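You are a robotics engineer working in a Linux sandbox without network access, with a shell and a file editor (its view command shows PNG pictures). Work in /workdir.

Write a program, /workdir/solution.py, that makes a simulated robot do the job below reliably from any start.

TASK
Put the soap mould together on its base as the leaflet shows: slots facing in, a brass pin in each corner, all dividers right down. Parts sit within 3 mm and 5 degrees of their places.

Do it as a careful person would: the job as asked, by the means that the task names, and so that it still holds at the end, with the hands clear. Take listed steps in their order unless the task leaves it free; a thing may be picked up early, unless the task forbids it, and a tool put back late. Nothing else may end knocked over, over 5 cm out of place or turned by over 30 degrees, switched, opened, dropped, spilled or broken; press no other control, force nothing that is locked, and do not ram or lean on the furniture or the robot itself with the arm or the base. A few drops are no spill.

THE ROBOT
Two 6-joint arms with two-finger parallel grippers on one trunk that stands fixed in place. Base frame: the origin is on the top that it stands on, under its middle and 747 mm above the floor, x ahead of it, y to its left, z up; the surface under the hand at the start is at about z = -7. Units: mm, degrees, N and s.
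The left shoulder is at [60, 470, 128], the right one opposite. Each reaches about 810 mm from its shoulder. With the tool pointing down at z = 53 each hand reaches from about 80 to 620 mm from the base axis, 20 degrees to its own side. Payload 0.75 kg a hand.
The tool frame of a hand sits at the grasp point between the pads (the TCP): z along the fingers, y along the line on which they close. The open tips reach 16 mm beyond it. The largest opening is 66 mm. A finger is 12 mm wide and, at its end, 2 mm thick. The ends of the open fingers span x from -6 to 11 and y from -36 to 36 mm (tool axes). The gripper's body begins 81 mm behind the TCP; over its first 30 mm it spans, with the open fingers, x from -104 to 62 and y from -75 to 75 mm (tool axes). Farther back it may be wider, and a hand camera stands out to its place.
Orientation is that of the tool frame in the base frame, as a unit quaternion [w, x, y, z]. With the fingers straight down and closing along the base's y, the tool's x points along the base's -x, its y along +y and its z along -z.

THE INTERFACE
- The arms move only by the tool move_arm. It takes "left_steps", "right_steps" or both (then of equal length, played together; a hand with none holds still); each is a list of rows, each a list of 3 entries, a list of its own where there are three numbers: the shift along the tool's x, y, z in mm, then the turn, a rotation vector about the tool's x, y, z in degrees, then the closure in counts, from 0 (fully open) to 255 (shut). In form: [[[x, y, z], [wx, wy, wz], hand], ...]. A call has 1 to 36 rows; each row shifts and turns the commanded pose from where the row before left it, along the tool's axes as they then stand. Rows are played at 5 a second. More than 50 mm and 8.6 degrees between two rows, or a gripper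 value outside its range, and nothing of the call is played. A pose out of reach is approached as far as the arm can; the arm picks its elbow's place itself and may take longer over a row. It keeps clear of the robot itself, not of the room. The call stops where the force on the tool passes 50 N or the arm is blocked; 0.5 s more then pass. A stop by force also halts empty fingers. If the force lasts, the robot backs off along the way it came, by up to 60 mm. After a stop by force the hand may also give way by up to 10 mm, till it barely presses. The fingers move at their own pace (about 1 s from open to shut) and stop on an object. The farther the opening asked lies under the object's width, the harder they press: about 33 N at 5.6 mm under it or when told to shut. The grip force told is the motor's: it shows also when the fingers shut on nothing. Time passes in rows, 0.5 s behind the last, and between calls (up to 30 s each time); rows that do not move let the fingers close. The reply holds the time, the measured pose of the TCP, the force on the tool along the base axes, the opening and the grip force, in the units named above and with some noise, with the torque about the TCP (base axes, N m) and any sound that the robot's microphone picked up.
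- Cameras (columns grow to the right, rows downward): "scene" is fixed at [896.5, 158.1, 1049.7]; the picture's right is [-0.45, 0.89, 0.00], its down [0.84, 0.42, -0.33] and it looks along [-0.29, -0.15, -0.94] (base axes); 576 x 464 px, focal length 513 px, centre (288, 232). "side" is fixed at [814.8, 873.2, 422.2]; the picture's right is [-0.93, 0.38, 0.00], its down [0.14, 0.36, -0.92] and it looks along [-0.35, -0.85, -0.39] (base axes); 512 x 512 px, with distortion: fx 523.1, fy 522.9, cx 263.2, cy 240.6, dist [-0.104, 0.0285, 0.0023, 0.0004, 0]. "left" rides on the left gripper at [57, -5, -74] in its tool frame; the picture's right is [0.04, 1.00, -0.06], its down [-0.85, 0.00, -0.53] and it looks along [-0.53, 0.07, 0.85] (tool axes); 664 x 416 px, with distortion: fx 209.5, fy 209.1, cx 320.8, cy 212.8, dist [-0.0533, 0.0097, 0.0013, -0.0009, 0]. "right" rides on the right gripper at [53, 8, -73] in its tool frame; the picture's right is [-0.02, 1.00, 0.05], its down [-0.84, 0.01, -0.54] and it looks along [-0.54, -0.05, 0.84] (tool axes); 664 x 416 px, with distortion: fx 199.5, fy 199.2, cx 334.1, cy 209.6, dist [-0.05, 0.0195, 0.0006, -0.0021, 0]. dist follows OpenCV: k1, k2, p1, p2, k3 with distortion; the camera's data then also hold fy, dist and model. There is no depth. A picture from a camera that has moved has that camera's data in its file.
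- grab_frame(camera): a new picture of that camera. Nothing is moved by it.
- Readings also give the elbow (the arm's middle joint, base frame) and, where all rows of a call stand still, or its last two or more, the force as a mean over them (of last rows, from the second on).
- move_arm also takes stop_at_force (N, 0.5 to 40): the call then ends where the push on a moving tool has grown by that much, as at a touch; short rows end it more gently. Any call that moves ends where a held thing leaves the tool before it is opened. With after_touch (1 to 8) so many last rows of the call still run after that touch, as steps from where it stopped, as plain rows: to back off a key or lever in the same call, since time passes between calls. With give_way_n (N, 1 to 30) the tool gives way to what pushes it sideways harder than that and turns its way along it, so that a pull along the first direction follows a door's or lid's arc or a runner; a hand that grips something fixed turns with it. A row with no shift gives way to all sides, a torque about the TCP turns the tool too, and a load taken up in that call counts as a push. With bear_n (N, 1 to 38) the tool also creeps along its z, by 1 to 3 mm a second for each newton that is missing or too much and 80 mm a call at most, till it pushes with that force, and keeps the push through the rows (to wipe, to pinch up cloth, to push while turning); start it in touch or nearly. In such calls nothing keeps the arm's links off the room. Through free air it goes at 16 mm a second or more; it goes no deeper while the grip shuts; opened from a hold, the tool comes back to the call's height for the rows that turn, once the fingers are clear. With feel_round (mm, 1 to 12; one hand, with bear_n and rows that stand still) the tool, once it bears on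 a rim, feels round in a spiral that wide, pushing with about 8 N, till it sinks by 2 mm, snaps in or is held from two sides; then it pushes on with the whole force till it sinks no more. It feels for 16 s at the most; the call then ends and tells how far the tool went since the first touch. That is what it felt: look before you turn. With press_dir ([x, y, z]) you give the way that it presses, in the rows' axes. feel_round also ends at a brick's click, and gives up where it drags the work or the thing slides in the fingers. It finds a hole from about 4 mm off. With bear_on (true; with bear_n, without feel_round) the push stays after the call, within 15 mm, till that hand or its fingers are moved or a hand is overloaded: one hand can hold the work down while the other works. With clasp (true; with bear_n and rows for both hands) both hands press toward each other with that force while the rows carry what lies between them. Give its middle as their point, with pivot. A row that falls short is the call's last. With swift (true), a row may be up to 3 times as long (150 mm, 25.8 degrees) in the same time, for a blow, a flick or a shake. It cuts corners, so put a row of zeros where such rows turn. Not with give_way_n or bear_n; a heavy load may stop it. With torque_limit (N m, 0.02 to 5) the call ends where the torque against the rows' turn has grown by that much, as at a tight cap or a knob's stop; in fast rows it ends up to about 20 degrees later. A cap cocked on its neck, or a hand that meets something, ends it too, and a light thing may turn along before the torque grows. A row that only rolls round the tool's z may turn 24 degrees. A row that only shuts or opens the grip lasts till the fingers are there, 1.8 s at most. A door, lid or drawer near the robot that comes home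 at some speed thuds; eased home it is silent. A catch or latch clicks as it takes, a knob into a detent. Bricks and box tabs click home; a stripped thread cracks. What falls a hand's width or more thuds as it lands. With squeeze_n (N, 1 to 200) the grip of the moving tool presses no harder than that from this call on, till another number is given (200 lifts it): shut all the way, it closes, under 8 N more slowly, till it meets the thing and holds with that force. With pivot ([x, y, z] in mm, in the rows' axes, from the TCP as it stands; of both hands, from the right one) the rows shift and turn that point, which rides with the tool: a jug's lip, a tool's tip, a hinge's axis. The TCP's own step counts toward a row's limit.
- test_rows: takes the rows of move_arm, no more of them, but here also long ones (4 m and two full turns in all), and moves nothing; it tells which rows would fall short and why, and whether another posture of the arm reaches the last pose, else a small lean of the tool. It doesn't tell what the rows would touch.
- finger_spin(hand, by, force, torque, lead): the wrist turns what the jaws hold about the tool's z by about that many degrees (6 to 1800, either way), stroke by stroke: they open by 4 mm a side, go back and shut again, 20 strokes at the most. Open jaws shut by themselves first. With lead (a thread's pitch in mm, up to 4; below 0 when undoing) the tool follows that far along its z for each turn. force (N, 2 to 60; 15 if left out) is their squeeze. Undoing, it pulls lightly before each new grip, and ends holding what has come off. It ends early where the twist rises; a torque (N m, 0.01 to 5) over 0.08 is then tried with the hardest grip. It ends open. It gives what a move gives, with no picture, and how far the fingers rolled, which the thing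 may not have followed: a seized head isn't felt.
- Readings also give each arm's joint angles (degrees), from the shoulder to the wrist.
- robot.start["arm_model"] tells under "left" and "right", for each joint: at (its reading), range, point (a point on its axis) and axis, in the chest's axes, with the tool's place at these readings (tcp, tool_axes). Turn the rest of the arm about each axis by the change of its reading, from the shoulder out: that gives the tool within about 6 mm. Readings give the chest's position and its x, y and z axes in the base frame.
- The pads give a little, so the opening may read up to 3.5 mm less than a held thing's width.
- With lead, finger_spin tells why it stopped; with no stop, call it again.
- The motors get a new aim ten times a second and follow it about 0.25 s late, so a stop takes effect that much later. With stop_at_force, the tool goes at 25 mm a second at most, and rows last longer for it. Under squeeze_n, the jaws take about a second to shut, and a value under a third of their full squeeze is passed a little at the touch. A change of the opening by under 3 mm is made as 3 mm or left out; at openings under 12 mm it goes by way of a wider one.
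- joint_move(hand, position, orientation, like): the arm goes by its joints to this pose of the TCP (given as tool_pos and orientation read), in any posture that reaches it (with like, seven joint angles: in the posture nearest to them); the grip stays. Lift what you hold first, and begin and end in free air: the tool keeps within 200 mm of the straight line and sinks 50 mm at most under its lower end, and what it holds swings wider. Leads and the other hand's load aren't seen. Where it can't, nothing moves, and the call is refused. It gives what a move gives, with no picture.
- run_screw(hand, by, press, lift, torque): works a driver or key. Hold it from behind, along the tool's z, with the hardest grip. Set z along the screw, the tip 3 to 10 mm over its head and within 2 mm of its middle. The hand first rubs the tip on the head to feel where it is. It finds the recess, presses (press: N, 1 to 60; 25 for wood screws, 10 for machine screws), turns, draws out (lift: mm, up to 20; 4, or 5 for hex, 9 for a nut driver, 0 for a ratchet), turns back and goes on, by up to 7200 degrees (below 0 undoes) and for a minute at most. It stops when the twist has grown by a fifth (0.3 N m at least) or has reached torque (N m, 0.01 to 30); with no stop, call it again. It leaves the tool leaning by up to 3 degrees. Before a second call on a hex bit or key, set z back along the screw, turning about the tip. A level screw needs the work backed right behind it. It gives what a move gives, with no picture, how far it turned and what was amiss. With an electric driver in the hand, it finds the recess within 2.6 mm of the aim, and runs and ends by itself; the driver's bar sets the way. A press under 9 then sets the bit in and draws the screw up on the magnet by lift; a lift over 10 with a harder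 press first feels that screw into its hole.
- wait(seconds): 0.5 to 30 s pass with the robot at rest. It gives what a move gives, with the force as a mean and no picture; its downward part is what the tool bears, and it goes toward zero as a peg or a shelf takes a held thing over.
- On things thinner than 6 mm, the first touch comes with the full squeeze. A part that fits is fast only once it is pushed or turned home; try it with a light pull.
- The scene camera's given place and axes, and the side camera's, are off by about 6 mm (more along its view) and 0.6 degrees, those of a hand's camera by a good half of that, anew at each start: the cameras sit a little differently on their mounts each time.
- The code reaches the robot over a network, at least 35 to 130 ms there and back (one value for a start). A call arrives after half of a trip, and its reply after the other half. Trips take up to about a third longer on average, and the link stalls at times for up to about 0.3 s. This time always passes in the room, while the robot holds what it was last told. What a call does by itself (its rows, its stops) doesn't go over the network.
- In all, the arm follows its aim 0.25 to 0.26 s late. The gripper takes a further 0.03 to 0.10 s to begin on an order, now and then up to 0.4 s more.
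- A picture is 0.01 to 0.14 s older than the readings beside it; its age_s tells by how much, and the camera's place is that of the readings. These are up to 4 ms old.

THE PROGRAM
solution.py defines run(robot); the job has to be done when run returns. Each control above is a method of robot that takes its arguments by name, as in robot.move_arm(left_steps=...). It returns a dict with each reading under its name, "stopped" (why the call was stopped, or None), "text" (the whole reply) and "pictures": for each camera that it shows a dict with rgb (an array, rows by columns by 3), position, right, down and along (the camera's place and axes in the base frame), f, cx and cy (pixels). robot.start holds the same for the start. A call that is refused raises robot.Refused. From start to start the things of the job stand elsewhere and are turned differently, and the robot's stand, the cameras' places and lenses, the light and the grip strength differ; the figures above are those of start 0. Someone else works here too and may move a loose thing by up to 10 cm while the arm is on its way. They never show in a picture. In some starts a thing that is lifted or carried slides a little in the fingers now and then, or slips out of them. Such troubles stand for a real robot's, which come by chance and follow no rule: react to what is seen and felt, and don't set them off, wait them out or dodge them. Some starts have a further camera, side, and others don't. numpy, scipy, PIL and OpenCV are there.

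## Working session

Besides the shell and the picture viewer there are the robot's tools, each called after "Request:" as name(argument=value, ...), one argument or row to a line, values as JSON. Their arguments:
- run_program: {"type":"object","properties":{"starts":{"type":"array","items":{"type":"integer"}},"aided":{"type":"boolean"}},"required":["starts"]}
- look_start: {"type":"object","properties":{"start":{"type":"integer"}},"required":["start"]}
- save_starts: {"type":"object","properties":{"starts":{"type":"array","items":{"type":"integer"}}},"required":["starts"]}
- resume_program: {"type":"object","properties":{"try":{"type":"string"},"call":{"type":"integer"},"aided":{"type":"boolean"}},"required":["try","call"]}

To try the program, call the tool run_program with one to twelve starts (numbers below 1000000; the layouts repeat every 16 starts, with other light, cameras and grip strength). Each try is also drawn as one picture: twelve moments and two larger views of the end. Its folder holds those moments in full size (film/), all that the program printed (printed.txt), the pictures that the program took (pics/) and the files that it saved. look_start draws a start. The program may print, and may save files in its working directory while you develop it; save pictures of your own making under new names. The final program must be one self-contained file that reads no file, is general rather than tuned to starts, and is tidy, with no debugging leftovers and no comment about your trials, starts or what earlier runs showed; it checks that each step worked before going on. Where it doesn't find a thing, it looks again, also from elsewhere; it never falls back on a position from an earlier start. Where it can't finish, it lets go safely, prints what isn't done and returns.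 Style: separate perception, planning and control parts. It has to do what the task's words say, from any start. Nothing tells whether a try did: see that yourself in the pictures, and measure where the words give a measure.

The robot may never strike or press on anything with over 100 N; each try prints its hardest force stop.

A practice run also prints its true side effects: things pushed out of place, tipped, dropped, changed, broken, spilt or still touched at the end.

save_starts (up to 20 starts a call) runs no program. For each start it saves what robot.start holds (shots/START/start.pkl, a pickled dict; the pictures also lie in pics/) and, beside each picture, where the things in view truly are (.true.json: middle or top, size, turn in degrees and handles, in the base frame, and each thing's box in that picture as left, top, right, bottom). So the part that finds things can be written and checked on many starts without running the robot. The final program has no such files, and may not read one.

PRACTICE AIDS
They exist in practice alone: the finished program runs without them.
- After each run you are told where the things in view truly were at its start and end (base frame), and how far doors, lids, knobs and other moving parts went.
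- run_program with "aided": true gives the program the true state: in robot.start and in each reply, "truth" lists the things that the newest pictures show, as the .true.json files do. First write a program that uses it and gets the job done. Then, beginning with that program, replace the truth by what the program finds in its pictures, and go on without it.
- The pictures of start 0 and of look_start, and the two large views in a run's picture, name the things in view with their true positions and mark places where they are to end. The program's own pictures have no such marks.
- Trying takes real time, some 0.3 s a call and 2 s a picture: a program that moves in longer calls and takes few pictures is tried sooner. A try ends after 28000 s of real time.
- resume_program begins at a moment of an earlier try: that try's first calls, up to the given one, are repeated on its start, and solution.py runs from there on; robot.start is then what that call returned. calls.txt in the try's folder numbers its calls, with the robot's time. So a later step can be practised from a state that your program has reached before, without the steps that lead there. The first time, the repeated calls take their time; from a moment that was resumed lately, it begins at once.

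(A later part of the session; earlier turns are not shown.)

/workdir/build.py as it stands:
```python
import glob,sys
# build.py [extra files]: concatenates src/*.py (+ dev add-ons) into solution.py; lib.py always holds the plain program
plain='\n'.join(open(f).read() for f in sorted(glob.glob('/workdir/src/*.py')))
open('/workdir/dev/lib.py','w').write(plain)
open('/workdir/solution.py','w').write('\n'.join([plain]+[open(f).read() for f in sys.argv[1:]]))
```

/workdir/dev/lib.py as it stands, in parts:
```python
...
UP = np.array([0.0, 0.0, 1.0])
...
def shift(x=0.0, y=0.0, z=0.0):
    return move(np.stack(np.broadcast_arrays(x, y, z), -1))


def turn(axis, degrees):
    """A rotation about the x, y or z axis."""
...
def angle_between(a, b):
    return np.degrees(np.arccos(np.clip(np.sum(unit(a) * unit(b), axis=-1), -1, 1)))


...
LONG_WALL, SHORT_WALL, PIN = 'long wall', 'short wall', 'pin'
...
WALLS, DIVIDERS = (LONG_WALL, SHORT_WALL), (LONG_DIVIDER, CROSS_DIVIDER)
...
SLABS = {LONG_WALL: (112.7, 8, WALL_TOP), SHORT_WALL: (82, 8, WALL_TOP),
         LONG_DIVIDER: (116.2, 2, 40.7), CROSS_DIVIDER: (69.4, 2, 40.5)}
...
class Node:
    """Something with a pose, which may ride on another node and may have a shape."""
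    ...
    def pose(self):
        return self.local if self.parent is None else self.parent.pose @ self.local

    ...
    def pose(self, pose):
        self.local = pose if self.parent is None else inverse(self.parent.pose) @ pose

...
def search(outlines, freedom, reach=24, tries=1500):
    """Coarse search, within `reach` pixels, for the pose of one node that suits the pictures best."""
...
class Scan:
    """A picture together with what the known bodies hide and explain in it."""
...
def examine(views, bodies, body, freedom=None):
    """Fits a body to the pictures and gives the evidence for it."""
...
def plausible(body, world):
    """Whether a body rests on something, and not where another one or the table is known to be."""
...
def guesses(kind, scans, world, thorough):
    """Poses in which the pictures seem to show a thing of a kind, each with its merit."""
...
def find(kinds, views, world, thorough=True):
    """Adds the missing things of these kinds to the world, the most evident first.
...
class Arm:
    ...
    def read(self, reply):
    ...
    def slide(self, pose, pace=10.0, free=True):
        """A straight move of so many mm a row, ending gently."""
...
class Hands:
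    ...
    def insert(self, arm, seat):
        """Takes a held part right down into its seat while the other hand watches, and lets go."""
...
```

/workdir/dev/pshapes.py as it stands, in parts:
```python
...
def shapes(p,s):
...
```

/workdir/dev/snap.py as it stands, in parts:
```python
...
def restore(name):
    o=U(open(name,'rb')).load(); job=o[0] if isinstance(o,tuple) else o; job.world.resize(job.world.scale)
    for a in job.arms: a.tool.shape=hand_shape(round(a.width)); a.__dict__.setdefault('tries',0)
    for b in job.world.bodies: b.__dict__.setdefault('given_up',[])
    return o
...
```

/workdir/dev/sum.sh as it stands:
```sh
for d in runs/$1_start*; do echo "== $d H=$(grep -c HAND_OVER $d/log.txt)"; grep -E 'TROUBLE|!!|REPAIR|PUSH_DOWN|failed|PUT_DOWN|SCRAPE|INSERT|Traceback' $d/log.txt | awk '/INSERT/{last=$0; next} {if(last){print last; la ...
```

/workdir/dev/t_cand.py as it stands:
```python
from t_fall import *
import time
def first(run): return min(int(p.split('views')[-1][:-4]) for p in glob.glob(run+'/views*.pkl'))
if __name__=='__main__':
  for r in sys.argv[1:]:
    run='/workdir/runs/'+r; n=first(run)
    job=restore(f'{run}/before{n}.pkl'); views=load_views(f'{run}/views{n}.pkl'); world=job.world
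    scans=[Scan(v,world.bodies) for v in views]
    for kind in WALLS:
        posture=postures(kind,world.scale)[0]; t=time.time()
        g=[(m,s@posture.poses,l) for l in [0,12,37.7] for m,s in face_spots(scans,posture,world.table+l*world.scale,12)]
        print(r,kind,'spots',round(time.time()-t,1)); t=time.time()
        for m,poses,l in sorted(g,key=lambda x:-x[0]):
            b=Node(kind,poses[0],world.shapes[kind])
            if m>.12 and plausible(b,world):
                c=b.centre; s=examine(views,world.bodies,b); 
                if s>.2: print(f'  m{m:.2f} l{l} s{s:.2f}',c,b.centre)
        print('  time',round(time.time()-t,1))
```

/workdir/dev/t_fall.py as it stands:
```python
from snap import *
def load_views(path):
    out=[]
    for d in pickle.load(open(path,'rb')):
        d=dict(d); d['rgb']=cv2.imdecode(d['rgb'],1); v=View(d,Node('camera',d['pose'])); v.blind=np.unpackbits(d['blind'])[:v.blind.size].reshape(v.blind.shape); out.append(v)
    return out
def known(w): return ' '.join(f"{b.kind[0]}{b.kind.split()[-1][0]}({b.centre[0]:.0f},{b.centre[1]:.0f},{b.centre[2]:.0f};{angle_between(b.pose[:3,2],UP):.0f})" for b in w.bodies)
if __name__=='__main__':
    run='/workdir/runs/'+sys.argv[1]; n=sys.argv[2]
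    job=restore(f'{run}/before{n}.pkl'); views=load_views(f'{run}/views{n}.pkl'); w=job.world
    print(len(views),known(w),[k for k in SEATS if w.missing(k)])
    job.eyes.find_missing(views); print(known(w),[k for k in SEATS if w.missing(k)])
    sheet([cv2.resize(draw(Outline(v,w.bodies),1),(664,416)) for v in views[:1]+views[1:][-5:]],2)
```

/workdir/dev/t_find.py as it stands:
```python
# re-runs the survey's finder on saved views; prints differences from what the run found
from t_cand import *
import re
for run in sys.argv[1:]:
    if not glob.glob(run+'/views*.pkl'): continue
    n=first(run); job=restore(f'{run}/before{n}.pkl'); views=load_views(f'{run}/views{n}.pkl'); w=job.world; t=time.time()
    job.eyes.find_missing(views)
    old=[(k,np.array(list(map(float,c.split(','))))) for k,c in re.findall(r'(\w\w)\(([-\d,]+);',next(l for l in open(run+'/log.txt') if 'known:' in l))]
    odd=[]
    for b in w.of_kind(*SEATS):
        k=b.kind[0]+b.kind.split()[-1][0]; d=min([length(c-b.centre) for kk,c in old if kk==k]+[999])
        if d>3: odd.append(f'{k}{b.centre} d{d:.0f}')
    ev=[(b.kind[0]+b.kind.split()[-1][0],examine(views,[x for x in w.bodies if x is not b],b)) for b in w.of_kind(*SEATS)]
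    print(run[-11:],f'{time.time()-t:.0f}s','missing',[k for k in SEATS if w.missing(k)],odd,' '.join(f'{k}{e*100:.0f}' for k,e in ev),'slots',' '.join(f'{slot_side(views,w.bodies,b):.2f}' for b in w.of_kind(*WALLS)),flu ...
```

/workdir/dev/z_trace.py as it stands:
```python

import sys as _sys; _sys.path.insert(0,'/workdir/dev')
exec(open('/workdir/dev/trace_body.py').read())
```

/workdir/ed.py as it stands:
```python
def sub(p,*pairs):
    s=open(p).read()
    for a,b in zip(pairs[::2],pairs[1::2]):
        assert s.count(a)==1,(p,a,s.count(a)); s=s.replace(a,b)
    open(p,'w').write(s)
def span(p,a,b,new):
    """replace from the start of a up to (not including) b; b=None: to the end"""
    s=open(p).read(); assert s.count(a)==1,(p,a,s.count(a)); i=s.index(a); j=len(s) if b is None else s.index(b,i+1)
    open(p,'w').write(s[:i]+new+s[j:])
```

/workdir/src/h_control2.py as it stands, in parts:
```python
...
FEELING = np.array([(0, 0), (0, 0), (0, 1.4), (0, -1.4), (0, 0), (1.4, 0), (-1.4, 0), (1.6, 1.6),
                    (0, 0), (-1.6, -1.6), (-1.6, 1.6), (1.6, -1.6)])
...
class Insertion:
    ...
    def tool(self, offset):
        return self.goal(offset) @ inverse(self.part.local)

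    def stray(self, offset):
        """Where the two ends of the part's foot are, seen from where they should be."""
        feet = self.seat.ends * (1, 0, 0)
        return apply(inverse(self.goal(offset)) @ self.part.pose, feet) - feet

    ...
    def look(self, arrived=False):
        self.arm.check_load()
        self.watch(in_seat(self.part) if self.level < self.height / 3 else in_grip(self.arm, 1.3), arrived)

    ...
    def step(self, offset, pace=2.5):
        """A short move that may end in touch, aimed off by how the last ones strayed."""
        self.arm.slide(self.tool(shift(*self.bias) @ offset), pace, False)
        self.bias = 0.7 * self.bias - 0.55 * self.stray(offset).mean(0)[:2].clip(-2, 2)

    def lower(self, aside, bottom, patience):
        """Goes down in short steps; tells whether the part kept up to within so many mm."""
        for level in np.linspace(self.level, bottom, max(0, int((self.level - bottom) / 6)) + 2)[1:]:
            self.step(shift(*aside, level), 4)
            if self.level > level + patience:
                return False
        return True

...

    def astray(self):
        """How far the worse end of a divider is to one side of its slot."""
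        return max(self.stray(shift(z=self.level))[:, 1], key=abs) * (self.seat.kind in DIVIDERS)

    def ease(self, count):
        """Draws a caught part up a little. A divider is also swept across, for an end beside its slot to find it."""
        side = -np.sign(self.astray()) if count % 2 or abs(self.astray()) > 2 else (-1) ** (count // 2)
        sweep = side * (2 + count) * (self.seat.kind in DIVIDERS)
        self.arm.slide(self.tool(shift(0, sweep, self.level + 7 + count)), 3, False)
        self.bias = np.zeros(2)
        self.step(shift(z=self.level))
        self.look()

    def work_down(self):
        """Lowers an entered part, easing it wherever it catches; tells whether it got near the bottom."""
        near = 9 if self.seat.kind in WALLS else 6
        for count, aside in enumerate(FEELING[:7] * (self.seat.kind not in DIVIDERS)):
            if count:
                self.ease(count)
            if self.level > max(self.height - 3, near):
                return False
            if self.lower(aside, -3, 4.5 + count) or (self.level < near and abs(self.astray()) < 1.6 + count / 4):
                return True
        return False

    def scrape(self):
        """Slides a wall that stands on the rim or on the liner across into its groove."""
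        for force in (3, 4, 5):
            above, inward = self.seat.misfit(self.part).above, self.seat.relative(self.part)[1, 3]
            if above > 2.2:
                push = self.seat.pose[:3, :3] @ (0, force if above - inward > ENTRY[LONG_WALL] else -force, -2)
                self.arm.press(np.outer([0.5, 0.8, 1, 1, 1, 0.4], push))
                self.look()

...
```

View /workdir/v/a.png

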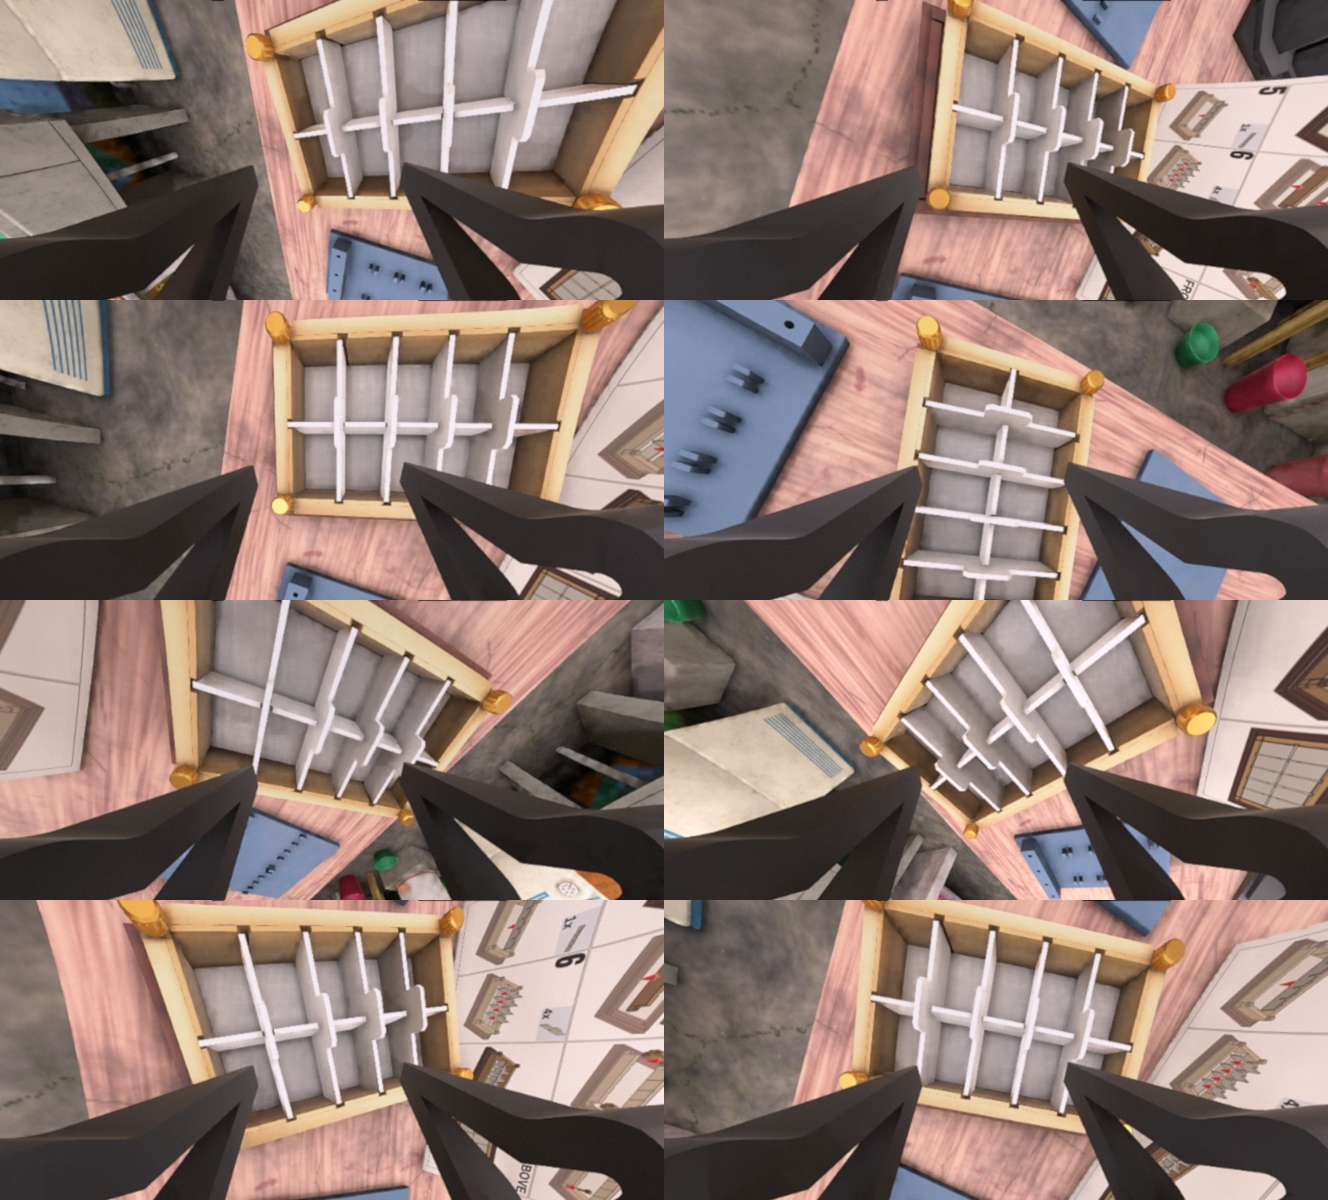

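```bash
cd /workdir; grep -m1 -H 'o001 missing' runs/02[35]_*/log.txt | grep pin
awk '($1>=147 && $1<=222)' runs/025_start40/log.txt | cut -c1-140
```

```text
runs/023_start18/log.txt:  47   127  o001 missing ['pin']
runs/023_start26/log.txt:  44   120  o001 missing ['pin']
runs/025_start39/log.txt:  52   151  o001 missing ['pin']
 147   364   o022 ev 0.33 0.41 d [-0.3 -0.0 0.5 -0.1 0.1 -0.1] r 0
 147   364 DELIVER left
 147   364  INSERT left seat(long wall 0,-74)
 148   373   POST_WATCHER left seat(long wall 0,-74)
 149   379     dist [151, 203] q [-62.1 27.2 93.9 63.0 47.4 -98.8]
 151   379   o023 ev 0.51 0.74 d [-0.2 -0.1 -0.1 0.1 -0.2 0.1] r 1 3 rel [0.1 -4.9 21.0 -0.6 -0.5 0.0]
 151   379   ENTER [0.0 0.0] 1
 152   381    . aim [-0.0 -1.6 10.9] err [-0.1 -0.6 0.4 -0.4 0.1 0.2]
 153   382    . aim [-0.0 -1.6 10.9] err [-0.3 0.6 -1.9 0.5 0.3 -0.6]
 154   383    . aim [-0.0 -1.6 10.9] err [-0.1 0.6 -1.6 0.2 0.2 -0.1]
 155   384    . aim [-0.0 -1.6 10.9] err [0.6 0.3 0.2 -0.1 0.0 0.2]
 157   384    o024 ev 0.59 0.77 d [-0.0 -0.0 -0.0 0.0 0.0 -0.0] r 0 3 rel [0.5 -1.2 11.3 -0.1 0.1 0.2]
 158   386    . aim [-0.0 -1.5 2.9] err [1.2 -1.3 4.8 -0.5 -0.4 0.1]
 159   388    . aim [-0.6 -0.8 2.8] err [2.0 -2.0 5.0 -0.6 -0.8 0.1]
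 161   388    o025 ev 0.61 0.69 d [-0.1 0.1 0.1 0.1 0.6 -0.0] r 0 3 rel [1.3 -2.9 7.3 -0.7 -0.2 0.0]
 161   388   WORK_DOWN
 162   390    . aim [-1.2 0.1 2.1] err [2.6 -2.6 5.5 -0.9 -0.7 0.2]
 162   390   PRESS_HOME
 163   393    press -4.00 moved [0.4 0.4 -0.2]
 165   393    o026 ev 0.62 0.68 d [-0.2 0.1 -0.0 0.2 0.7 -0.2] r 1 3 rel [1.6 -2.4 7.2 -1.4 -0.2 0.3]
 165   393    SCRAPE
 166   396     press -2.00 moved [0.1 0.2 -0.1]
 168   396     o027 ev 0.61 0.68 d [0.1 0.0 -0.0 0.0 0.2 0.0] r 0 3 rel [1.7 -2.1 7.1 -1.6 -0.1 0.4]
 169   398     press -2.00 moved [-0.2 0.2 -0.1]
 171   398     o028 ev 0.58 0.70 d [-0.1 -0.0 -0.0 0.1 -0.1 0.1] r 0 3 rel [1.5 -1.9 7.1 -1.6 -0.2 0.4]
 172   400     press -2.00 moved [0.0 0.1 0.0]
 174   400     o029 ev 0.60 0.70 d [0.0 -0.0 -0.0 0.1 0.0 0.0] r 0 3 rel [1.4 -1.8 7.2 -1.7 -0.2 0.4]
 175   404    press -9.00 moved [-0.1 0.1 -0.2]
 177   404    o030 ev 0.57 0.69 d [-0.1 0.0 -0.0 -0.0 0.2 -0.2] r 1 3 rel [1.3 -1.8 7.1 -1.8 -0.1 0.5]
 177   404    SCRAPE
 178   407     press -2.00 moved [-0.0 0.0 -0.0]
 180   407     o031 ev 0.58 0.69 d [0.0 0.0 0.0 0.0 0.1 0.0] r 0 3 rel [1.4 -1.7 7.0 -1.9 -0.1 0.5]
 181   409     press -2.00 moved [0.1 0.3 0.0]
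 183   409     o032 ev 0.57 0.69 d [0.0 0.0 0.0 0.1 0.1 -0.0] r 0 3 rel [1.5 -1.4 7.0 -2.2 -0.1 0.7]
 184   411     press -2.00 moved [-0.0 0.2 -0.0]
 186   411     o033 ev 0.58 0.70 d [-0.0 -0.1 -0.0 0.1 0.0 0.1] r 0 3 rel [1.5 -1.4 7.0 -2.2 -0.1 0.6]
 187   415    press -16.00 moved [-0.2 0.5 -0.9]
 189   415    o034 ev 0.58 0.70 d [-0.3 0.1 -0.5 0.2 0.4 -0.4] r 1 3 rel [0.7 -1.2 6.5 -2.8 0.2 0.8]
 189   415    SCRAPE
 190   418     press -2.00 moved [0.0 0.1 -0.0]
 192   418     o035 ev 0.60 0.70 d [-0.0 -0.0 -0.0 -0.0 0.1 0.1] r 1 3 rel [0.7 -1.1 6.5 -2.8 0.2 0.8]
 193   420     press -2.00 moved [-0.2 0.7 -0.6]
 195   420     o036 ev 0.55 0.68 d [0.1 -0.0 0.0 0.2 -0.3 0.4] r 0 3 rel [0.4 -0.2 5.9 -2.4 0.1 0.5]
 196   422     press -2.00 moved [-0.7 -1.1 -0.2]
 198   422     o037 ev 0.63 0.71 d [-0.0 0.0 -0.0 0.0 0.1 0.2] r 1 4 rel [-0.0 -1.6 5.7 -2.1 0.2 -0.0]
 198   422     failed
 199   424   . aim [-0.0 -1.6 14.9] err [-3.1 -1.8 -2.8 0.3 0.5 -0.5]
 201   424   o038 ev 0.52 0.76 d [0.0 0.0 0.1 -0.3 -0.0 -0.0] r 0 4 rel [-3.1 -3.1 12.0 -1.7 0.6 -0.2]
 201   424   ENTER [0.0 0.0] -1
 202   426    . aim [-0.7 -0.9 10.9] err [-0.3 0.3 -0.0 0.1 0.0 -0.1]
 204   426    o039 ev 0.40 0.73 d [0.0 -0.0 -0.0 0.1 0.0 -0.1] r 0 4 rel [-1.3 -0.7 10.8 -0.0 0.1 -0.1]
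 205   429    . aim [-0.7 -0.8 2.9] err [0.5 -0.2 1.9 -0.2 -0.0 -0.1]
 206   430    . aim [-0.3 -0.6 1.4] err [0.1 -0.2 3.1 0.0 -0.2 -0.2]
 207   432    . aim [-0.1 -0.4 -2.0] err [-0.4 -0.4 3.9 0.1 -0.4 -0.2]
 209   432    o040 ev 0.61 0.64 d [-0.2 -0.7 0.7 0.1 -0.7 -0.3] r 1 4 rel [-0.5 -1.3 2.9 0.2 -1.0 -0.5]
 209   432   WORK_DOWN
 210   434    . aim [0.2 -0.3 -3.0] err [-0.9 -1.2 5.4 0.3 -0.4 -0.5]
 210   434   PRESS_HOME
 211   437    press -4.00 moved [-0.4 0.3 -1.1]
 213   437    o041 ev 0.61 0.66 d [0.1 -0.1 -0.0 -0.1 0.2 -0.1] r 0 3 rel [-1.2 -1.2 1.2 0.3 -0.3 -0.5]
 213   437    SCRAPE
 214   442    press -9.00 moved [0.1 0.1 -0.1]
 216   442    o042 ev 0.61 0.66 d [0.0 -0.1 0.0 -0.3 0.1 -0.0] r 1 3 rel [-1.4 -1.2 1.2 0.1 -0.3 -0.5]
 216   442    SCRAPE
 217   446    press -16.00 moved [0.0 0.3 -0.3]
 219   446    o043 ev 0.58 0.67 d [-0.0 -0.1 0.1 -0.7 0.3 -0.1] r 1 3 rel [-1.4 -1.2 1.1 -0.7 -0.3 -0.6]
```

```bash
cd /workdir/dev; export OMP_NUM_THREADS=1 OPENBLAS_NUM_THREADS=1; cat > t_pin.py <<'EOF'
from t_cand import *
for r in sys.argv[1:]:
    run='/workdir/runs/'+r; n=first(run); job=restore(f'{run}/before{n}.pkl'); views=load_views(f'{run}/views{n}.pkl'); w=job.world
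    print(r,[x for x in next(l for l in open(run+'/log.txt') if 'known:' in l and l.count('pp(')==4).split() if x[:2]=='pp'])
    for th,k in itertools.product((False,True),(WALLS,DIVIDERS)): find(k,views,w,th)
    scans=[Scan(v,w.bodies) for v in views]
    for m,p in guesses(PIN,scans,w,True):
        b=Node(PIN,p,w.shapes[PIN]); c=b.centre; p0=plausible(b,w); s=examine(views,w.bodies,b)
        if s>.3: print(f'  m{m:.2f} s{s:.2f}',c,p0,b.centre,round(angle_between(b.pose[:3,2],UP)),plausible(b,w))
EOF
(python t_pin.py 023_start21 025_start39 > /tmp/p1.txt 2>&1 & python t_pin.py 023_start18 023_start26 > /tmp/p2.txt 2>&1; wait); cat /tmp/p1.txt /tmp/p2.txt
```

```text
023_start21 ['pp(574,281,44;1)', 'pp(539,215,12;73)', 'pp(815,-499,21;119)', 'pp(566,395,23;36)']
  m1.00 s0.70 [573.6 280.8  43.7] True [574.3 281.0  43.7] 1 True
  m0.43 s0.70 [577.3 284.2  41.9] True [575.8 282.0  43.6] 3 True
  m0.73 s0.39 [ 750.1 -480.4   43.6] False [ 749.8 -479.0   41.5] 72 False
  m0.70 s0.34 [ 769.3 -489.1   36.1] False [ 769.5 -490.3   38.1] 68 False
  m0.59 s0.77 [565.3 397.7  21.2] True [566.0 395.1  23.5] 35 True
  m0.71 s0.56 [ 755.0 -482.6   41.6] False [ 755.5 -479.7   40.3] 112 False
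  m0.75 s0.74 [539.0 215.3   9.9] True [538.8 215.4  11.5] 73 True
  m0.69 s0.39 [ 779.4 -491.5   30.7] False [ 779.4 -493.1   32.4] 106 False
  m0.68 s0.31 [ 795.3 -493.9   28.1] False [ 794.3 -496.6   28.8] 111 False
  m0.67 s0.51 [ 813.2 -500.8   21.1] False [ 814.7 -498.7   21.0] 119 False
  m0.44 s0.54 [574.1 281.5  39.4] True [574.6 282.1  40.7] 7 True
025_start39 ['pp(524,332,44;0)', 'pp(584,236,4;83)', 'pp(486,400,17;82)', 'pp(494,446,16;87)']
  m1.00 s0.70 [523.3 332.4  44.5] True [523.9 332.6  44.5] 1 True
  m0.87 s0.83 [582.8 234.1   3.0] True [584.6 236.1   4.2] 84 True
  m0.65 s0.64 [525.1 333.1  42.4] True [525.4 332.3  43.3] 2 True
  m0.81 s0.79 [486.0 399.2  16.0] True [486.1 399.6  17.3] 87 True
  m0.53 s0.56 [523.3 333.4  40.3] True [523.2 333.2  41.2] 8 True
  m0.79 s0.83 [579.0 233.3   4.1] True [584.6 236.0   4.3] 84 True
  m0.48 s0.50 [532.4 351.3  61.5] False [533.4 357.6  63.8] 72 False
023_start18 ['pp(622,168,50;2)', 'pp(562,108,14;76)', 'pp(623,297,17;100)', 'pp(615,232,20;81)']
  m1.00 s0.63 [623.0 167.6  49.4] True [621.6 168.2  49.3] 2 True
  m0.70 s0.83 [622.7 292.7  15.5] True [622.9 296.6  16.5] 100 True
  m0.49 s0.56 [627.1 166.1  50.6] True [623.9 167.0  51.0] 9 True
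  m0.74 s0.78 [562.5 108.1  14.5] True [561.6 108.7  16.0] 76 True
  m0.47 s0.58 [622.6 168.1  46.1] True [622.9 167.8  46.5] 0 True
023_start26 ['pp(615,41,42;1)', 'pp(614,88,42;0)', 'pp(612,136,42;2)', 'pp(566,142,35;36)']
  m1.00 s0.72 [614.6  40.8  41.9] True [615.2  40.8  41.8] 1 True
  m1.00 s0.76 [613.8  88.1  41.9] True [614.1  88.0  42.0] 0 True
  m1.00 s0.69 [613.0 135.4  41.9] True [612.1 135.8  41.7] 2 True
  m0.62 s0.65 [615.7  40.5  44.1] True [615.8  40.7  43.2] 3 True
  m0.60 s0.67 [614.3  87.6  44.0] True [614.9  87.8  43.2] 3 True
  m0.61 s0.52 [612.1 135.5  44.5] True [611.8 135.6  43.5] 3 True
  m0.29 s0.68 [619.2  86.1  29.7] True [613.9  88.2  41.2] 4 True
  m0.43 s0.39 [611.7 136.1  49.1] True [615.1 136.7  45.2] 18 True
```

```bash
cd /workdir; cat > dev/st_div.py <<'EOF'
import re,glob,sys,numpy as np
rows=[]
for f in sorted(sum([glob.glob(f'runs/{r}_*/log.txt') for r in sys.argv[1:]],[])):
    L=open(f).read().split('\n'); kind=None
    for i,l in enumerate(L):
        if ' INSERT ' in l: kind='ld' if 'long divider' in l else 'cd' if 'cross divider' in l else None
        if kind and 'WORK_DOWN' in l:
            r=np.array(re.search(r'rel \[(.*)\]',L[i-1])[1].split(),float); h=116 if kind=='ld' else 69
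            j=i+1; n=0; lag=0
            while 'PRESS_HOME' not in L[j] and 'failed' not in L[j] and 'TROUBLE' not in L[j]:
                n+=' ev ' in L[j]; j+=1
            k=j
            while not re.search(r'FETCH|INSPECT|REPAIR|ENTER|TROUBLE',L[k]):
                if ' rel ' in L[k]: e=np.array(re.search(r'rel \[(.*)\]',L[k])[1].split(),float)
                k+=1
            ends=r[1]+np.array([-1,1])*np.radians(r[5])*h
            rows.append((max(abs(ends)),f[5:16],l.split()[0],kind,r[0],ends.round(1),r[3],n,e))
for r in sorted(rows,key=lambda r:-r[0]):
    if r[0]>1.25 or r[7]>0: print(f'{r[0]:.1f}',*r[1:])
print(len(rows))
EOF
python dev/st_div.py 021 023 024 025
```

```text
2.2 025_start47 652 cd -0.2 [0.6 2.2] 0.2 6 [-2.   0.3  5.7  0.  -0.7  1.1]
2.2 025_start39 739 cd 0.0 [0.8 2.2] 0.7 0 [ 1.2  1.4  1.3  0.  -0.2  0.6]
2.2 025_start40 703 cd 1.7 [-2.2  1.2] 1.2 0 [ 0.9 -0.4 -0.2  0.  -0.9  0.5]
2.1 025_start47 557 cd -1.0 [-1.3  2.1] 0.5 0 [-2.4 -1.   0.8 -0.   0.5  0.1]
2.0 023_start25 501 ld 1.0 [1.2 2. ] 0.6 0 [-1.1  1.6  0.9  0.5  0.5 -0.6]
2.0 025_start44 678 cd 0.5 [ 1.2 -2. ] 0.9 0 [-0.1 -1.4  1.7 -0.  -0.7  0.2]
1.7 023_start16 623 cd 0.7 [-0.3  1.7] -0.3 0 [-0.4 -0.   0.7 -0.5 -0.2 -0.1]
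1.5 025_start35 562 cd 0.5 [0.5 1.5] 0.1 0 [ 0.8 -0.3  0.7 -0.  -2.   1. ]
1.4 023_start16 704 cd -0.8 [-0.2  1.4] -0.0 0 [ 0.5 -1.   0.5 -1.1 -0.6  0.2]
1.4 023_start25 770 cd -1.0 [-0.2  1.4] 0.6 3 [-0.4 -4.1 44.5 -0.3  0.5 -1.7]
1.4 025_start44 628 cd -0.6 [-1.4  1.2] -0.5 0 [-1.2 -0.3  0.6 -0.1  0.9  0.7]
1.4 025_start47 510 cd -0.7 [-1.2 -1.4] -0.3 0 [-1.1 -0.1  0.9 -0.   0.6  0.6]
1.3 023_start20 676 cd 0.4 [0.1 1.3] 0.2 0 [ 0.7 -0.9  0.7 -1.7  0.9 -0. ]
1.3 025_start35 622 cd 1.3 [1.3 0.5] 0.1 0 [ 2.   2.   3.4  0.  -1.8  2.3]
1.0 025_start33 622 cd 1.1 [-0.8 -1. ] -0.2 1 [ 0.7 -0.9  0.5 -0.1 -0.1 -0.1]
0.7 023_start22 1733 cd 0.1 [-0.3 -0.7] -0.3 1 [ 0.8  1.8  0.9  0.8 -0.3  0.4]
0.6 023_start18 592 cd -0.6 [0.2 0.6] -0.2 1 [-2.   0.  56.7  1.   0.6 -0.5]
0.6 023_start25 711 cd -0.1 [0.6 0.2] 0.1 6 [-0.8 -1.3 49.1 -1.2  0.3 -0.8]
78
```

```bash
cd /workdir; cat > /tmp/e4.py <<'EOF'
import sys; sys.path.insert(0,'/workdir')
from ed import *
span('src/h_control2.py','    def astray(self):','    def scrape(self):','''    def astray(self):
        """How far the worse end of a divider is to one side of its slot, and which end that is."""
        ends = self.stray(shift(z=self.level))[:, 1] * (self.seat.kind in DIVIDERS)
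        return max(zip(ends, (-1, 1)), key=lambda end: abs(end[0]))

    def ease(self, count):
        """Draws a caught part up a little. A divider is also swept across, for an end beside its slot to find it."""
        offset = shift(z=self.level + 7 + count)
        if self.seat.kind in DIVIDERS:
            aside, end = self.astray()
            sweep = (2 + count) * (-np.sign(aside) if count % 2 or abs(aside) > 2 else (-1) ** (count // 2))
            offset = offset @ shift(y=sweep) @ turn('z', 25 * sweep * end / SLABS[self.seat.kind][0])
        self.arm.slide(self.tool(offset), 3, False)
        self.bias = np.zeros(2)
        self.step(shift(z=self.level))
        self.look()

    def work_down(self):
        """Lowers an entered part, easing it wherever it catches; tells whether it got near the bottom.

        A divider that catches may be wedging the walls apart, so at first it is rather entered anew.
        """
        near, divider = 9 if self.seat.kind in WALLS else 6, self.seat.kind in DIVIDERS
        for count, aside in enumerate(FEELING[:1 if divider and self.seat.tries < 3 else 7] * (not divider)):
            if count:
                self.ease(count)
            if self.level > max(self.height - 3, near):
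                return False
            if self.lower(aside, -3, 4.5 + count) or (self.level < near and abs(self.astray()[0]) < 2 + count / 4):
                return True
        return False

''')
EOF
python /tmp/e4.py; python build.py dev/z_trace.py; grep -h -A7 WORK_DOWN runs/025_start{33,44}/log.txt | grep -B1 PRESS_HOME | grep aim | cut -c1-100 | tail -22; awk '($1>=425 && $1<=437)' runs/025_start62/log.txt | cut -c1-140; awk 'length>120{print FILENAME": "FNR": "length}' src/*.py
```

```text
  83   209    . aim [-0.3 -0.9 -3.0] err [-0.1 0.3 3.2 -0.2 0.1 0.1]
 127   279    . aim [-0.3 0.2 -3.0] err [-0.3 -1.5 2.4 -0.1 -0.2 -0.1]
 164   334    . aim [0.7 -0.7 -3.0] err [-1.3 0.2 2.9 0.0 0.2 0.1]
 216   428    . aim [-0.5 -1.2 -3.0] err [-0.0 1.0 3.1 0.2 0.2 0.0]
 487   883    . aim [0.2 -0.1 -3.0] err [-1.0 1.0 4.1 -0.1 0.5 -0.2]
 530   953    . aim [0.4 0.0 -3.0] err [0.7 -1.1 3.4 -0.2 0.1 0.2]
 573  1036    . aim [0.9 -0.1 -3.0] err [-0.1 -1.0 3.5 -0.2 -0.2 -0.1]
 691  1230    . aim [-0.5 -0.6 -3.0] err [0.9 1.0 3.9 0.2 -0.6 -0.1]
  84   213    . aim [-0.4 -1.2 -3.0] err [0.4 0.4 3.5 0.5 -0.2 0.0]
 127   292    . aim [-0.6 -0.7 -3.0] err [0.3 0.1 2.8 -0.1 0.3 -0.2]
 216   478    . aim [0.1 -0.5 -3.0] err [-0.7 0.2 3.8 0.2 0.5 0.0]
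 290   626    . aim [0.0 -0.3 -3.0] err [-1.1 0.4 3.4 0.1 0.2 0.1]
 540  1043    . aim [-0.4 0.4 -3.0] err [-0.8 0.3 3.6 -0.0 0.2 0.1]
 587  1116    . aim [-0.1 1.0 -3.0] err [1.0 -1.4 4.5 -0.2 -0.3 0.0]
 634  1196    . aim [-0.1 0.8 -3.0] err [0.8 -1.0 3.3 -0.3 -0.1 0.4]
 684  1282    . aim [-0.5 0.4 -3.0] err [0.8 -0.5 3.6 0.1 -0.3 -0.1]
 729  1355    . aim [0.4 -0.7 -3.0] err [-1.4 1.6 2.4 -0.0 0.0 0.2]
 425   836    o077 ev 0.61 0.63 d [0.0 0.1 -0.5 0.3 -0.9 0.1] r 3 2 rel [-0.3 -0.3 39.1 0.6 0.1 0.0]
 425   836   WORK_DOWN
 426   838    . aim [-0.5 0.8 33.8] err [0.6 -0.3 1.2 0.1 0.2 -0.0]
 427   840    . aim [-0.4 0.3 28.5] err [1.1 -1.5 -3.3 -0.1 -0.1 -0.1]
 428   841    . aim [-0.7 0.9 23.3] err [0.6 -0.4 1.8 0.0 0.1 0.1]
 429   842    . aim [-0.4 0.4 18.0] err [1.0 -0.3 0.6 -0.1 0.1 -0.1]
 430   844    . aim [-0.6 0.2 12.8] err [1.3 -1.1 -0.4 -0.1 -0.2 0.1]
 431   845    . aim [-0.8 0.6 7.5] err [-0.2 -0.2 2.6 0.1 0.2 -0.1]
 432   847    . aim [-0.0 0.2 2.3] err [-0.0 0.2 1.3 0.2 0.2 -0.1]
 433   848    . aim [0.0 -0.1 -3.0] err [-0.6 2.4 5.8 0.9 0.4 0.1]
 433   848   PRESS_HOME
 434   852    press -4.00 moved [-0.5 -0.4 -0.4]
 436   852    o078 ev 0.47 0.56 d [-0.3 -0.5 -2.3 -0.0 -0.0 0.0] r 1 1 rel [-1.1 3.4 -2.0 0.3 0.2 0.0]
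 436   852    TROUBLE the short wall is not seen where it should be
 437   855 . aim [-1.1 3.4 38.0] err [0.1 -0.8 0.6 -0.1 -0.2 0.2]
src/b_models.py: 109: 123
src/g_planning.py: 87: 122
src/g_planning.py: 145: 122
src/g_planning2.py: 140: 124
src/g_planning2.py: 339: 126
src/j_job.py: 42: 121
```

```bash
cd /workdir && ls && wc -l src/*.py
```

```text
__pycache__
build.py
crop.py
dev
ed.py
mont.py
pics
runs
shots
solution.py
src
src_016
start0
tr.py
v
   210 src/a_geometry.py
   212 src/b_models.py
   360 src/c_vision.py
   118 src/d_calibration.py
   336 src/e_finding.py
   145 src/f_world.py
   165 src/f_world2.py
   205 src/g_planning.py
   404 src/g_planning2.py
   195 src/h_control.py
   163 src/h_control2.py
   172 src/i_skills.py
   241 src/j_job.py
  2926 total
```

```bash
cd /workdir && cat src/j_job.py
```

```text
# ======================================================================================================
# The job
# ======================================================================================================

MOST_SETBACKS = 9


class Job:
    def __init__(self, robot):
        self.world = World()
        self.arms = [Arm(robot, side) for side in ('left', 'right')]
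        self.eyes = Eyes(robot, self.world, self.arms)
        self.hands = Hands(self.world, self.arms, self.eyes)
        self.transfers = {}
        self.focus = np.zeros(3)
        self.base_home, self.ready, self.inspected = None, False, False

    def unknown_terrain(self):
        """The obstacles while a part may stand anywhere."""
        loads = [arm.load for arm in self.arms]
        return Terrain(self.world.table + 75, [body for body in self.world.bodies if body not in loads])

    def overviews(self):
        """Pictures of the whole table, one after the other: from the fixed camera, then from the raised hands."""
        yield self.eyes.scene()
        yield self.eyes.scene()
        for arm in self.arms:
            home = arm.joints
            high = raised(arm, home, self.world.table + 320)
            arm.travel([high])
            views = []
            for tool in overlooks(arm):
                arm.travel([arm.linkage.joints(tool)])
                views.append(self.eyes.of(arm))
            arm.travel([high, home])
            yield from views

    def calibration_views(self):
        views, terrain = [], self.unknown_terrain()
        for arm in self.arms:
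            board = min(self.world.of_kind(WALL_BOARD, PIN_BOARD), key=lambda b: length(b.centre - arm.linkage.shoulder))
            for target, count in ((board, 4), (self.world.base, 5)):
                for tool in calibration_poses(arm, target.centre, terrain, count):
                    arm.opening = (FULL_OPENING, FULL_OPENING, 20)[len(views) % 3]
                    self.hands.go(arm, tool, terrain)
                    views.append(self.eyes.of(arm))
            self.hands.park(arm, terrain)
        return views

    def survey(self):
        """Finds the things on the table, and calibrates the arms and the cameras by them."""
        for arm in self.arms:
            arm.travel([arm.linkage.joints(parked(arm))])
        for _ in range(3):
            self.eyes.forget()
            if not any(map(self.eyes.find_stands, self.overviews())):
                continue
            before = self.eyes.clarity(self.eyes.scene())
            views, scene = self.calibration_views(), self.eyes.scene()
            unmoved = np.allclose(self.eyes.clarity(scene), before, rtol=0.2, atol=0.02)
            if unmoved and Calibration(self.world, self.arms, [scene], views).run():
                self.eyes.find_leaflet(scene)
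                self.eyes.find_missing([scene] + views)
                self.transfers = {kind: Transfers(kind, self.world, self.arms) for kind in SEATS}
                self.base_home, self.focus = self.world.base.pose, self.world.pin_stock
                return
        raise Trouble('the base, the boards and the leaflet cannot be made out')

    def look_around(self, target, count=3):
        arm = min(self.arms, key=lambda arm: (arm.load is not None, length(arm.linkage.shoulder - target)))
        terrain, views = self.unknown_terrain(), []
        self.hands.park(self.hands.other(arm), terrain)
        arm.opening = FULL_OPENING
        for tool in search_poses(arm, target, terrain, count):
            self.hands.go(arm, tool, terrain)
            views.append(self.eyes.of(arm))
            self.eyes.register(views[-1])
        return views

    def withdraw(self):
        for arm in sorted(self.arms, key=lambda arm: -length(arm.tool.pose[:3, 3] - self.focus)):
            self.hands.park(arm, self.unknown_terrain())

    def take_stock(self):
        """Looks at where the work was, and then at other places for as long as a part is missing."""
        world = self.world
        self.withdraw()
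        views = [self.eyes.scene()]
        if world.base in self.eyes.follow_stands(views[0]):
            self.base_home, self.ready = world.base.pose, False
        self.eyes.find_leaflet(views[0])
        for target in (self.focus, world.pin_stock, *(body.centre for body in world.stands)):
            views += self.look_around(np.r_[target[:2], world.table + 20])
            self.eyes.review(views)
            if not any(map(world.missing, SEATS)):
                break

    def inspect(self, seats):
        """Measures how the parts in these seats sit."""
        parts = [seat.occupant for seat in seats]
        views = self.look_around(np.mean([part.centre for part in parts], 0), 4)
        for part in parts:
            self.eyes.inspect(views, part, in_seat(part))

    def make_ready(self):
        """Draws the base to where its seats are in reach, unless a pin has to be taken out of the way first."""
        world = self.world
        mover = BaseMover(world, self.arms, self.transfers.values(), self.base_home)
        plan = early_pick(world, self.transfers[PIN], world.base.pose if mover.good_enough() else mover.target)
        if plan:
            self.pick(plan)
            return
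        self.focus = world.base.centre
        for _ in range(5):
            drag = None if mover.good_enough() else mover.next_drag()
            if drag is None:
                break
            self.hands.drag_base(*drag)
        self.ready = True

    def fetch(self, kind):
        if not self.world.loose(kind):
            raise Trouble(f'no {kind} is seen')
        self.pick(next_pick(self.world, self.transfers, kind))

    def pick(self, plan):
        self.focus = plan.part.centre
        if not np.isfinite(plan.cost):
            self.world.bodies.remove(plan.part)
            raise Trouble(f'no {plan.part.kind} can be reached')
        plan.part.pose = plan.part.pose @ plan.turn
        self.hands.pick(plan.arm, plan.part, plan.grasp)

    def put_away(self, arm):
        spot = free_spot(arm, self.world, self.transfers[arm.load.kind])
        if spot is None:
            raise Trouble(f'there is no room for the {arm.load.kind}')
        self.focus = spot[:3, 3]
        arm.load.moves += 1
        self.hands.put_down(arm, spot)

    def deliver(self, arm):
        """Takes the part in a hand one step further: into a seat, or to the other hand."""
        part = arm.load
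        step = self.transfers[part.kind].next_move(arm, self.world.free_seats(part.kind))
        if isinstance(step, Seating):
            part.pose, self.focus = part.pose @ inverse(step.turn), step.seat.pose[:3, 3]
            self.hands.insert(arm, step.seat)
        elif isinstance(step, Handover):
            self.hands.hand_over(*step)
        else:
            self.put_away(arm)
            if part.moves > 2:
                raise Trouble(f'the {part.kind} cannot be brought to its place')

    def repair(self, seat):
        """Has a closer look at a part that seems not to sit right, and presses it home if need be."""
        seat.repairs += 1
        self.inspect([seat])
        push = seat.faulty and pushing_place(seat, self.arms)
        if push:
            self.hands.push_down(*push)
            self.inspect([seat])

    def recover(self):
        for arm in self.arms:
            if arm.load is not None:
                self.focus = arm.load.centre
                if not arm.holds(arm.grasp.widths):
                    self.world.bodies.remove(arm.load)
                    arm.let_go()
            arm.rise(40)
        self.take_stock()

    def advance(self):
        """Does the next thing that the mould needs; tells whether there was one."""
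        kind = next(filter(self.world.free_seats, SEATS), None)
        holder = next((arm for arm in self.arms if arm.load), None)
        faulty = next((seat for seat in self.world.seats if seat.faulty and seat.repairs < 2), None)
        in_the_way = [part for part in self.world.mould if part.kind == SHORT_WALL and kind == LONG_WALL]
        if holder and holder.load.kind == kind:
            self.deliver(holder)
        elif holder:
            self.put_away(holder)
        elif in_the_way:
            self.pick(self.transfers[SHORT_WALL].best_pick(in_the_way, []))
        elif faulty:
            self.repair(faulty)
        elif kind and not self.ready:
            self.make_ready()
        elif kind:
            self.fetch(kind)
        elif not self.inspected:
            self.inspected = True
            self.inspect(self.world.seats)
        else:
            return False
        return True

    def assemble(self):
        """Goes on until the mould is complete, or until one part has given too much trouble."""
        unsure, setbacks = any(map(self.world.missing, SEATS)), Counter()
        for _ in range(150):
            try:
                if unsure:
                    self.recover()
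                elif not self.advance():
                    return
                unsure = False
            except Trouble:
                unsure = True
                setbacks[len(self.world.mould)] += 1
                if max(setbacks.values()) > MOST_SETBACKS:
                    raise

    def wind_up(self):
        """Lays down what is still held and takes the hands clear."""
        for arm, _ in itertools.product(self.arms, range(2)):
            with suppress(Trouble):
                if arm.load is not None:
                    self.put_away(arm)
        with suppress(Trouble):
            self.withdraw()

    def undone(self):
        if not self.transfers:
            return ['the whole mould']
        return [f'a {seat.kind} ' + ('may not sit right' if seat.occupant else 'is not in its place')
                for seat in self.world.seats if seat.faulty or not seat.occupant]


def run(robot):
    job = Job(robot)
    try:
        job.survey()
        job.assemble()
    except Trouble as trouble:
        print(f'Giving up: {trouble}.')
    job.wind_up()
    print('Not done: ' + '; '.join(job.undone()) if job.undone() else 'The mould is assembled.')
```

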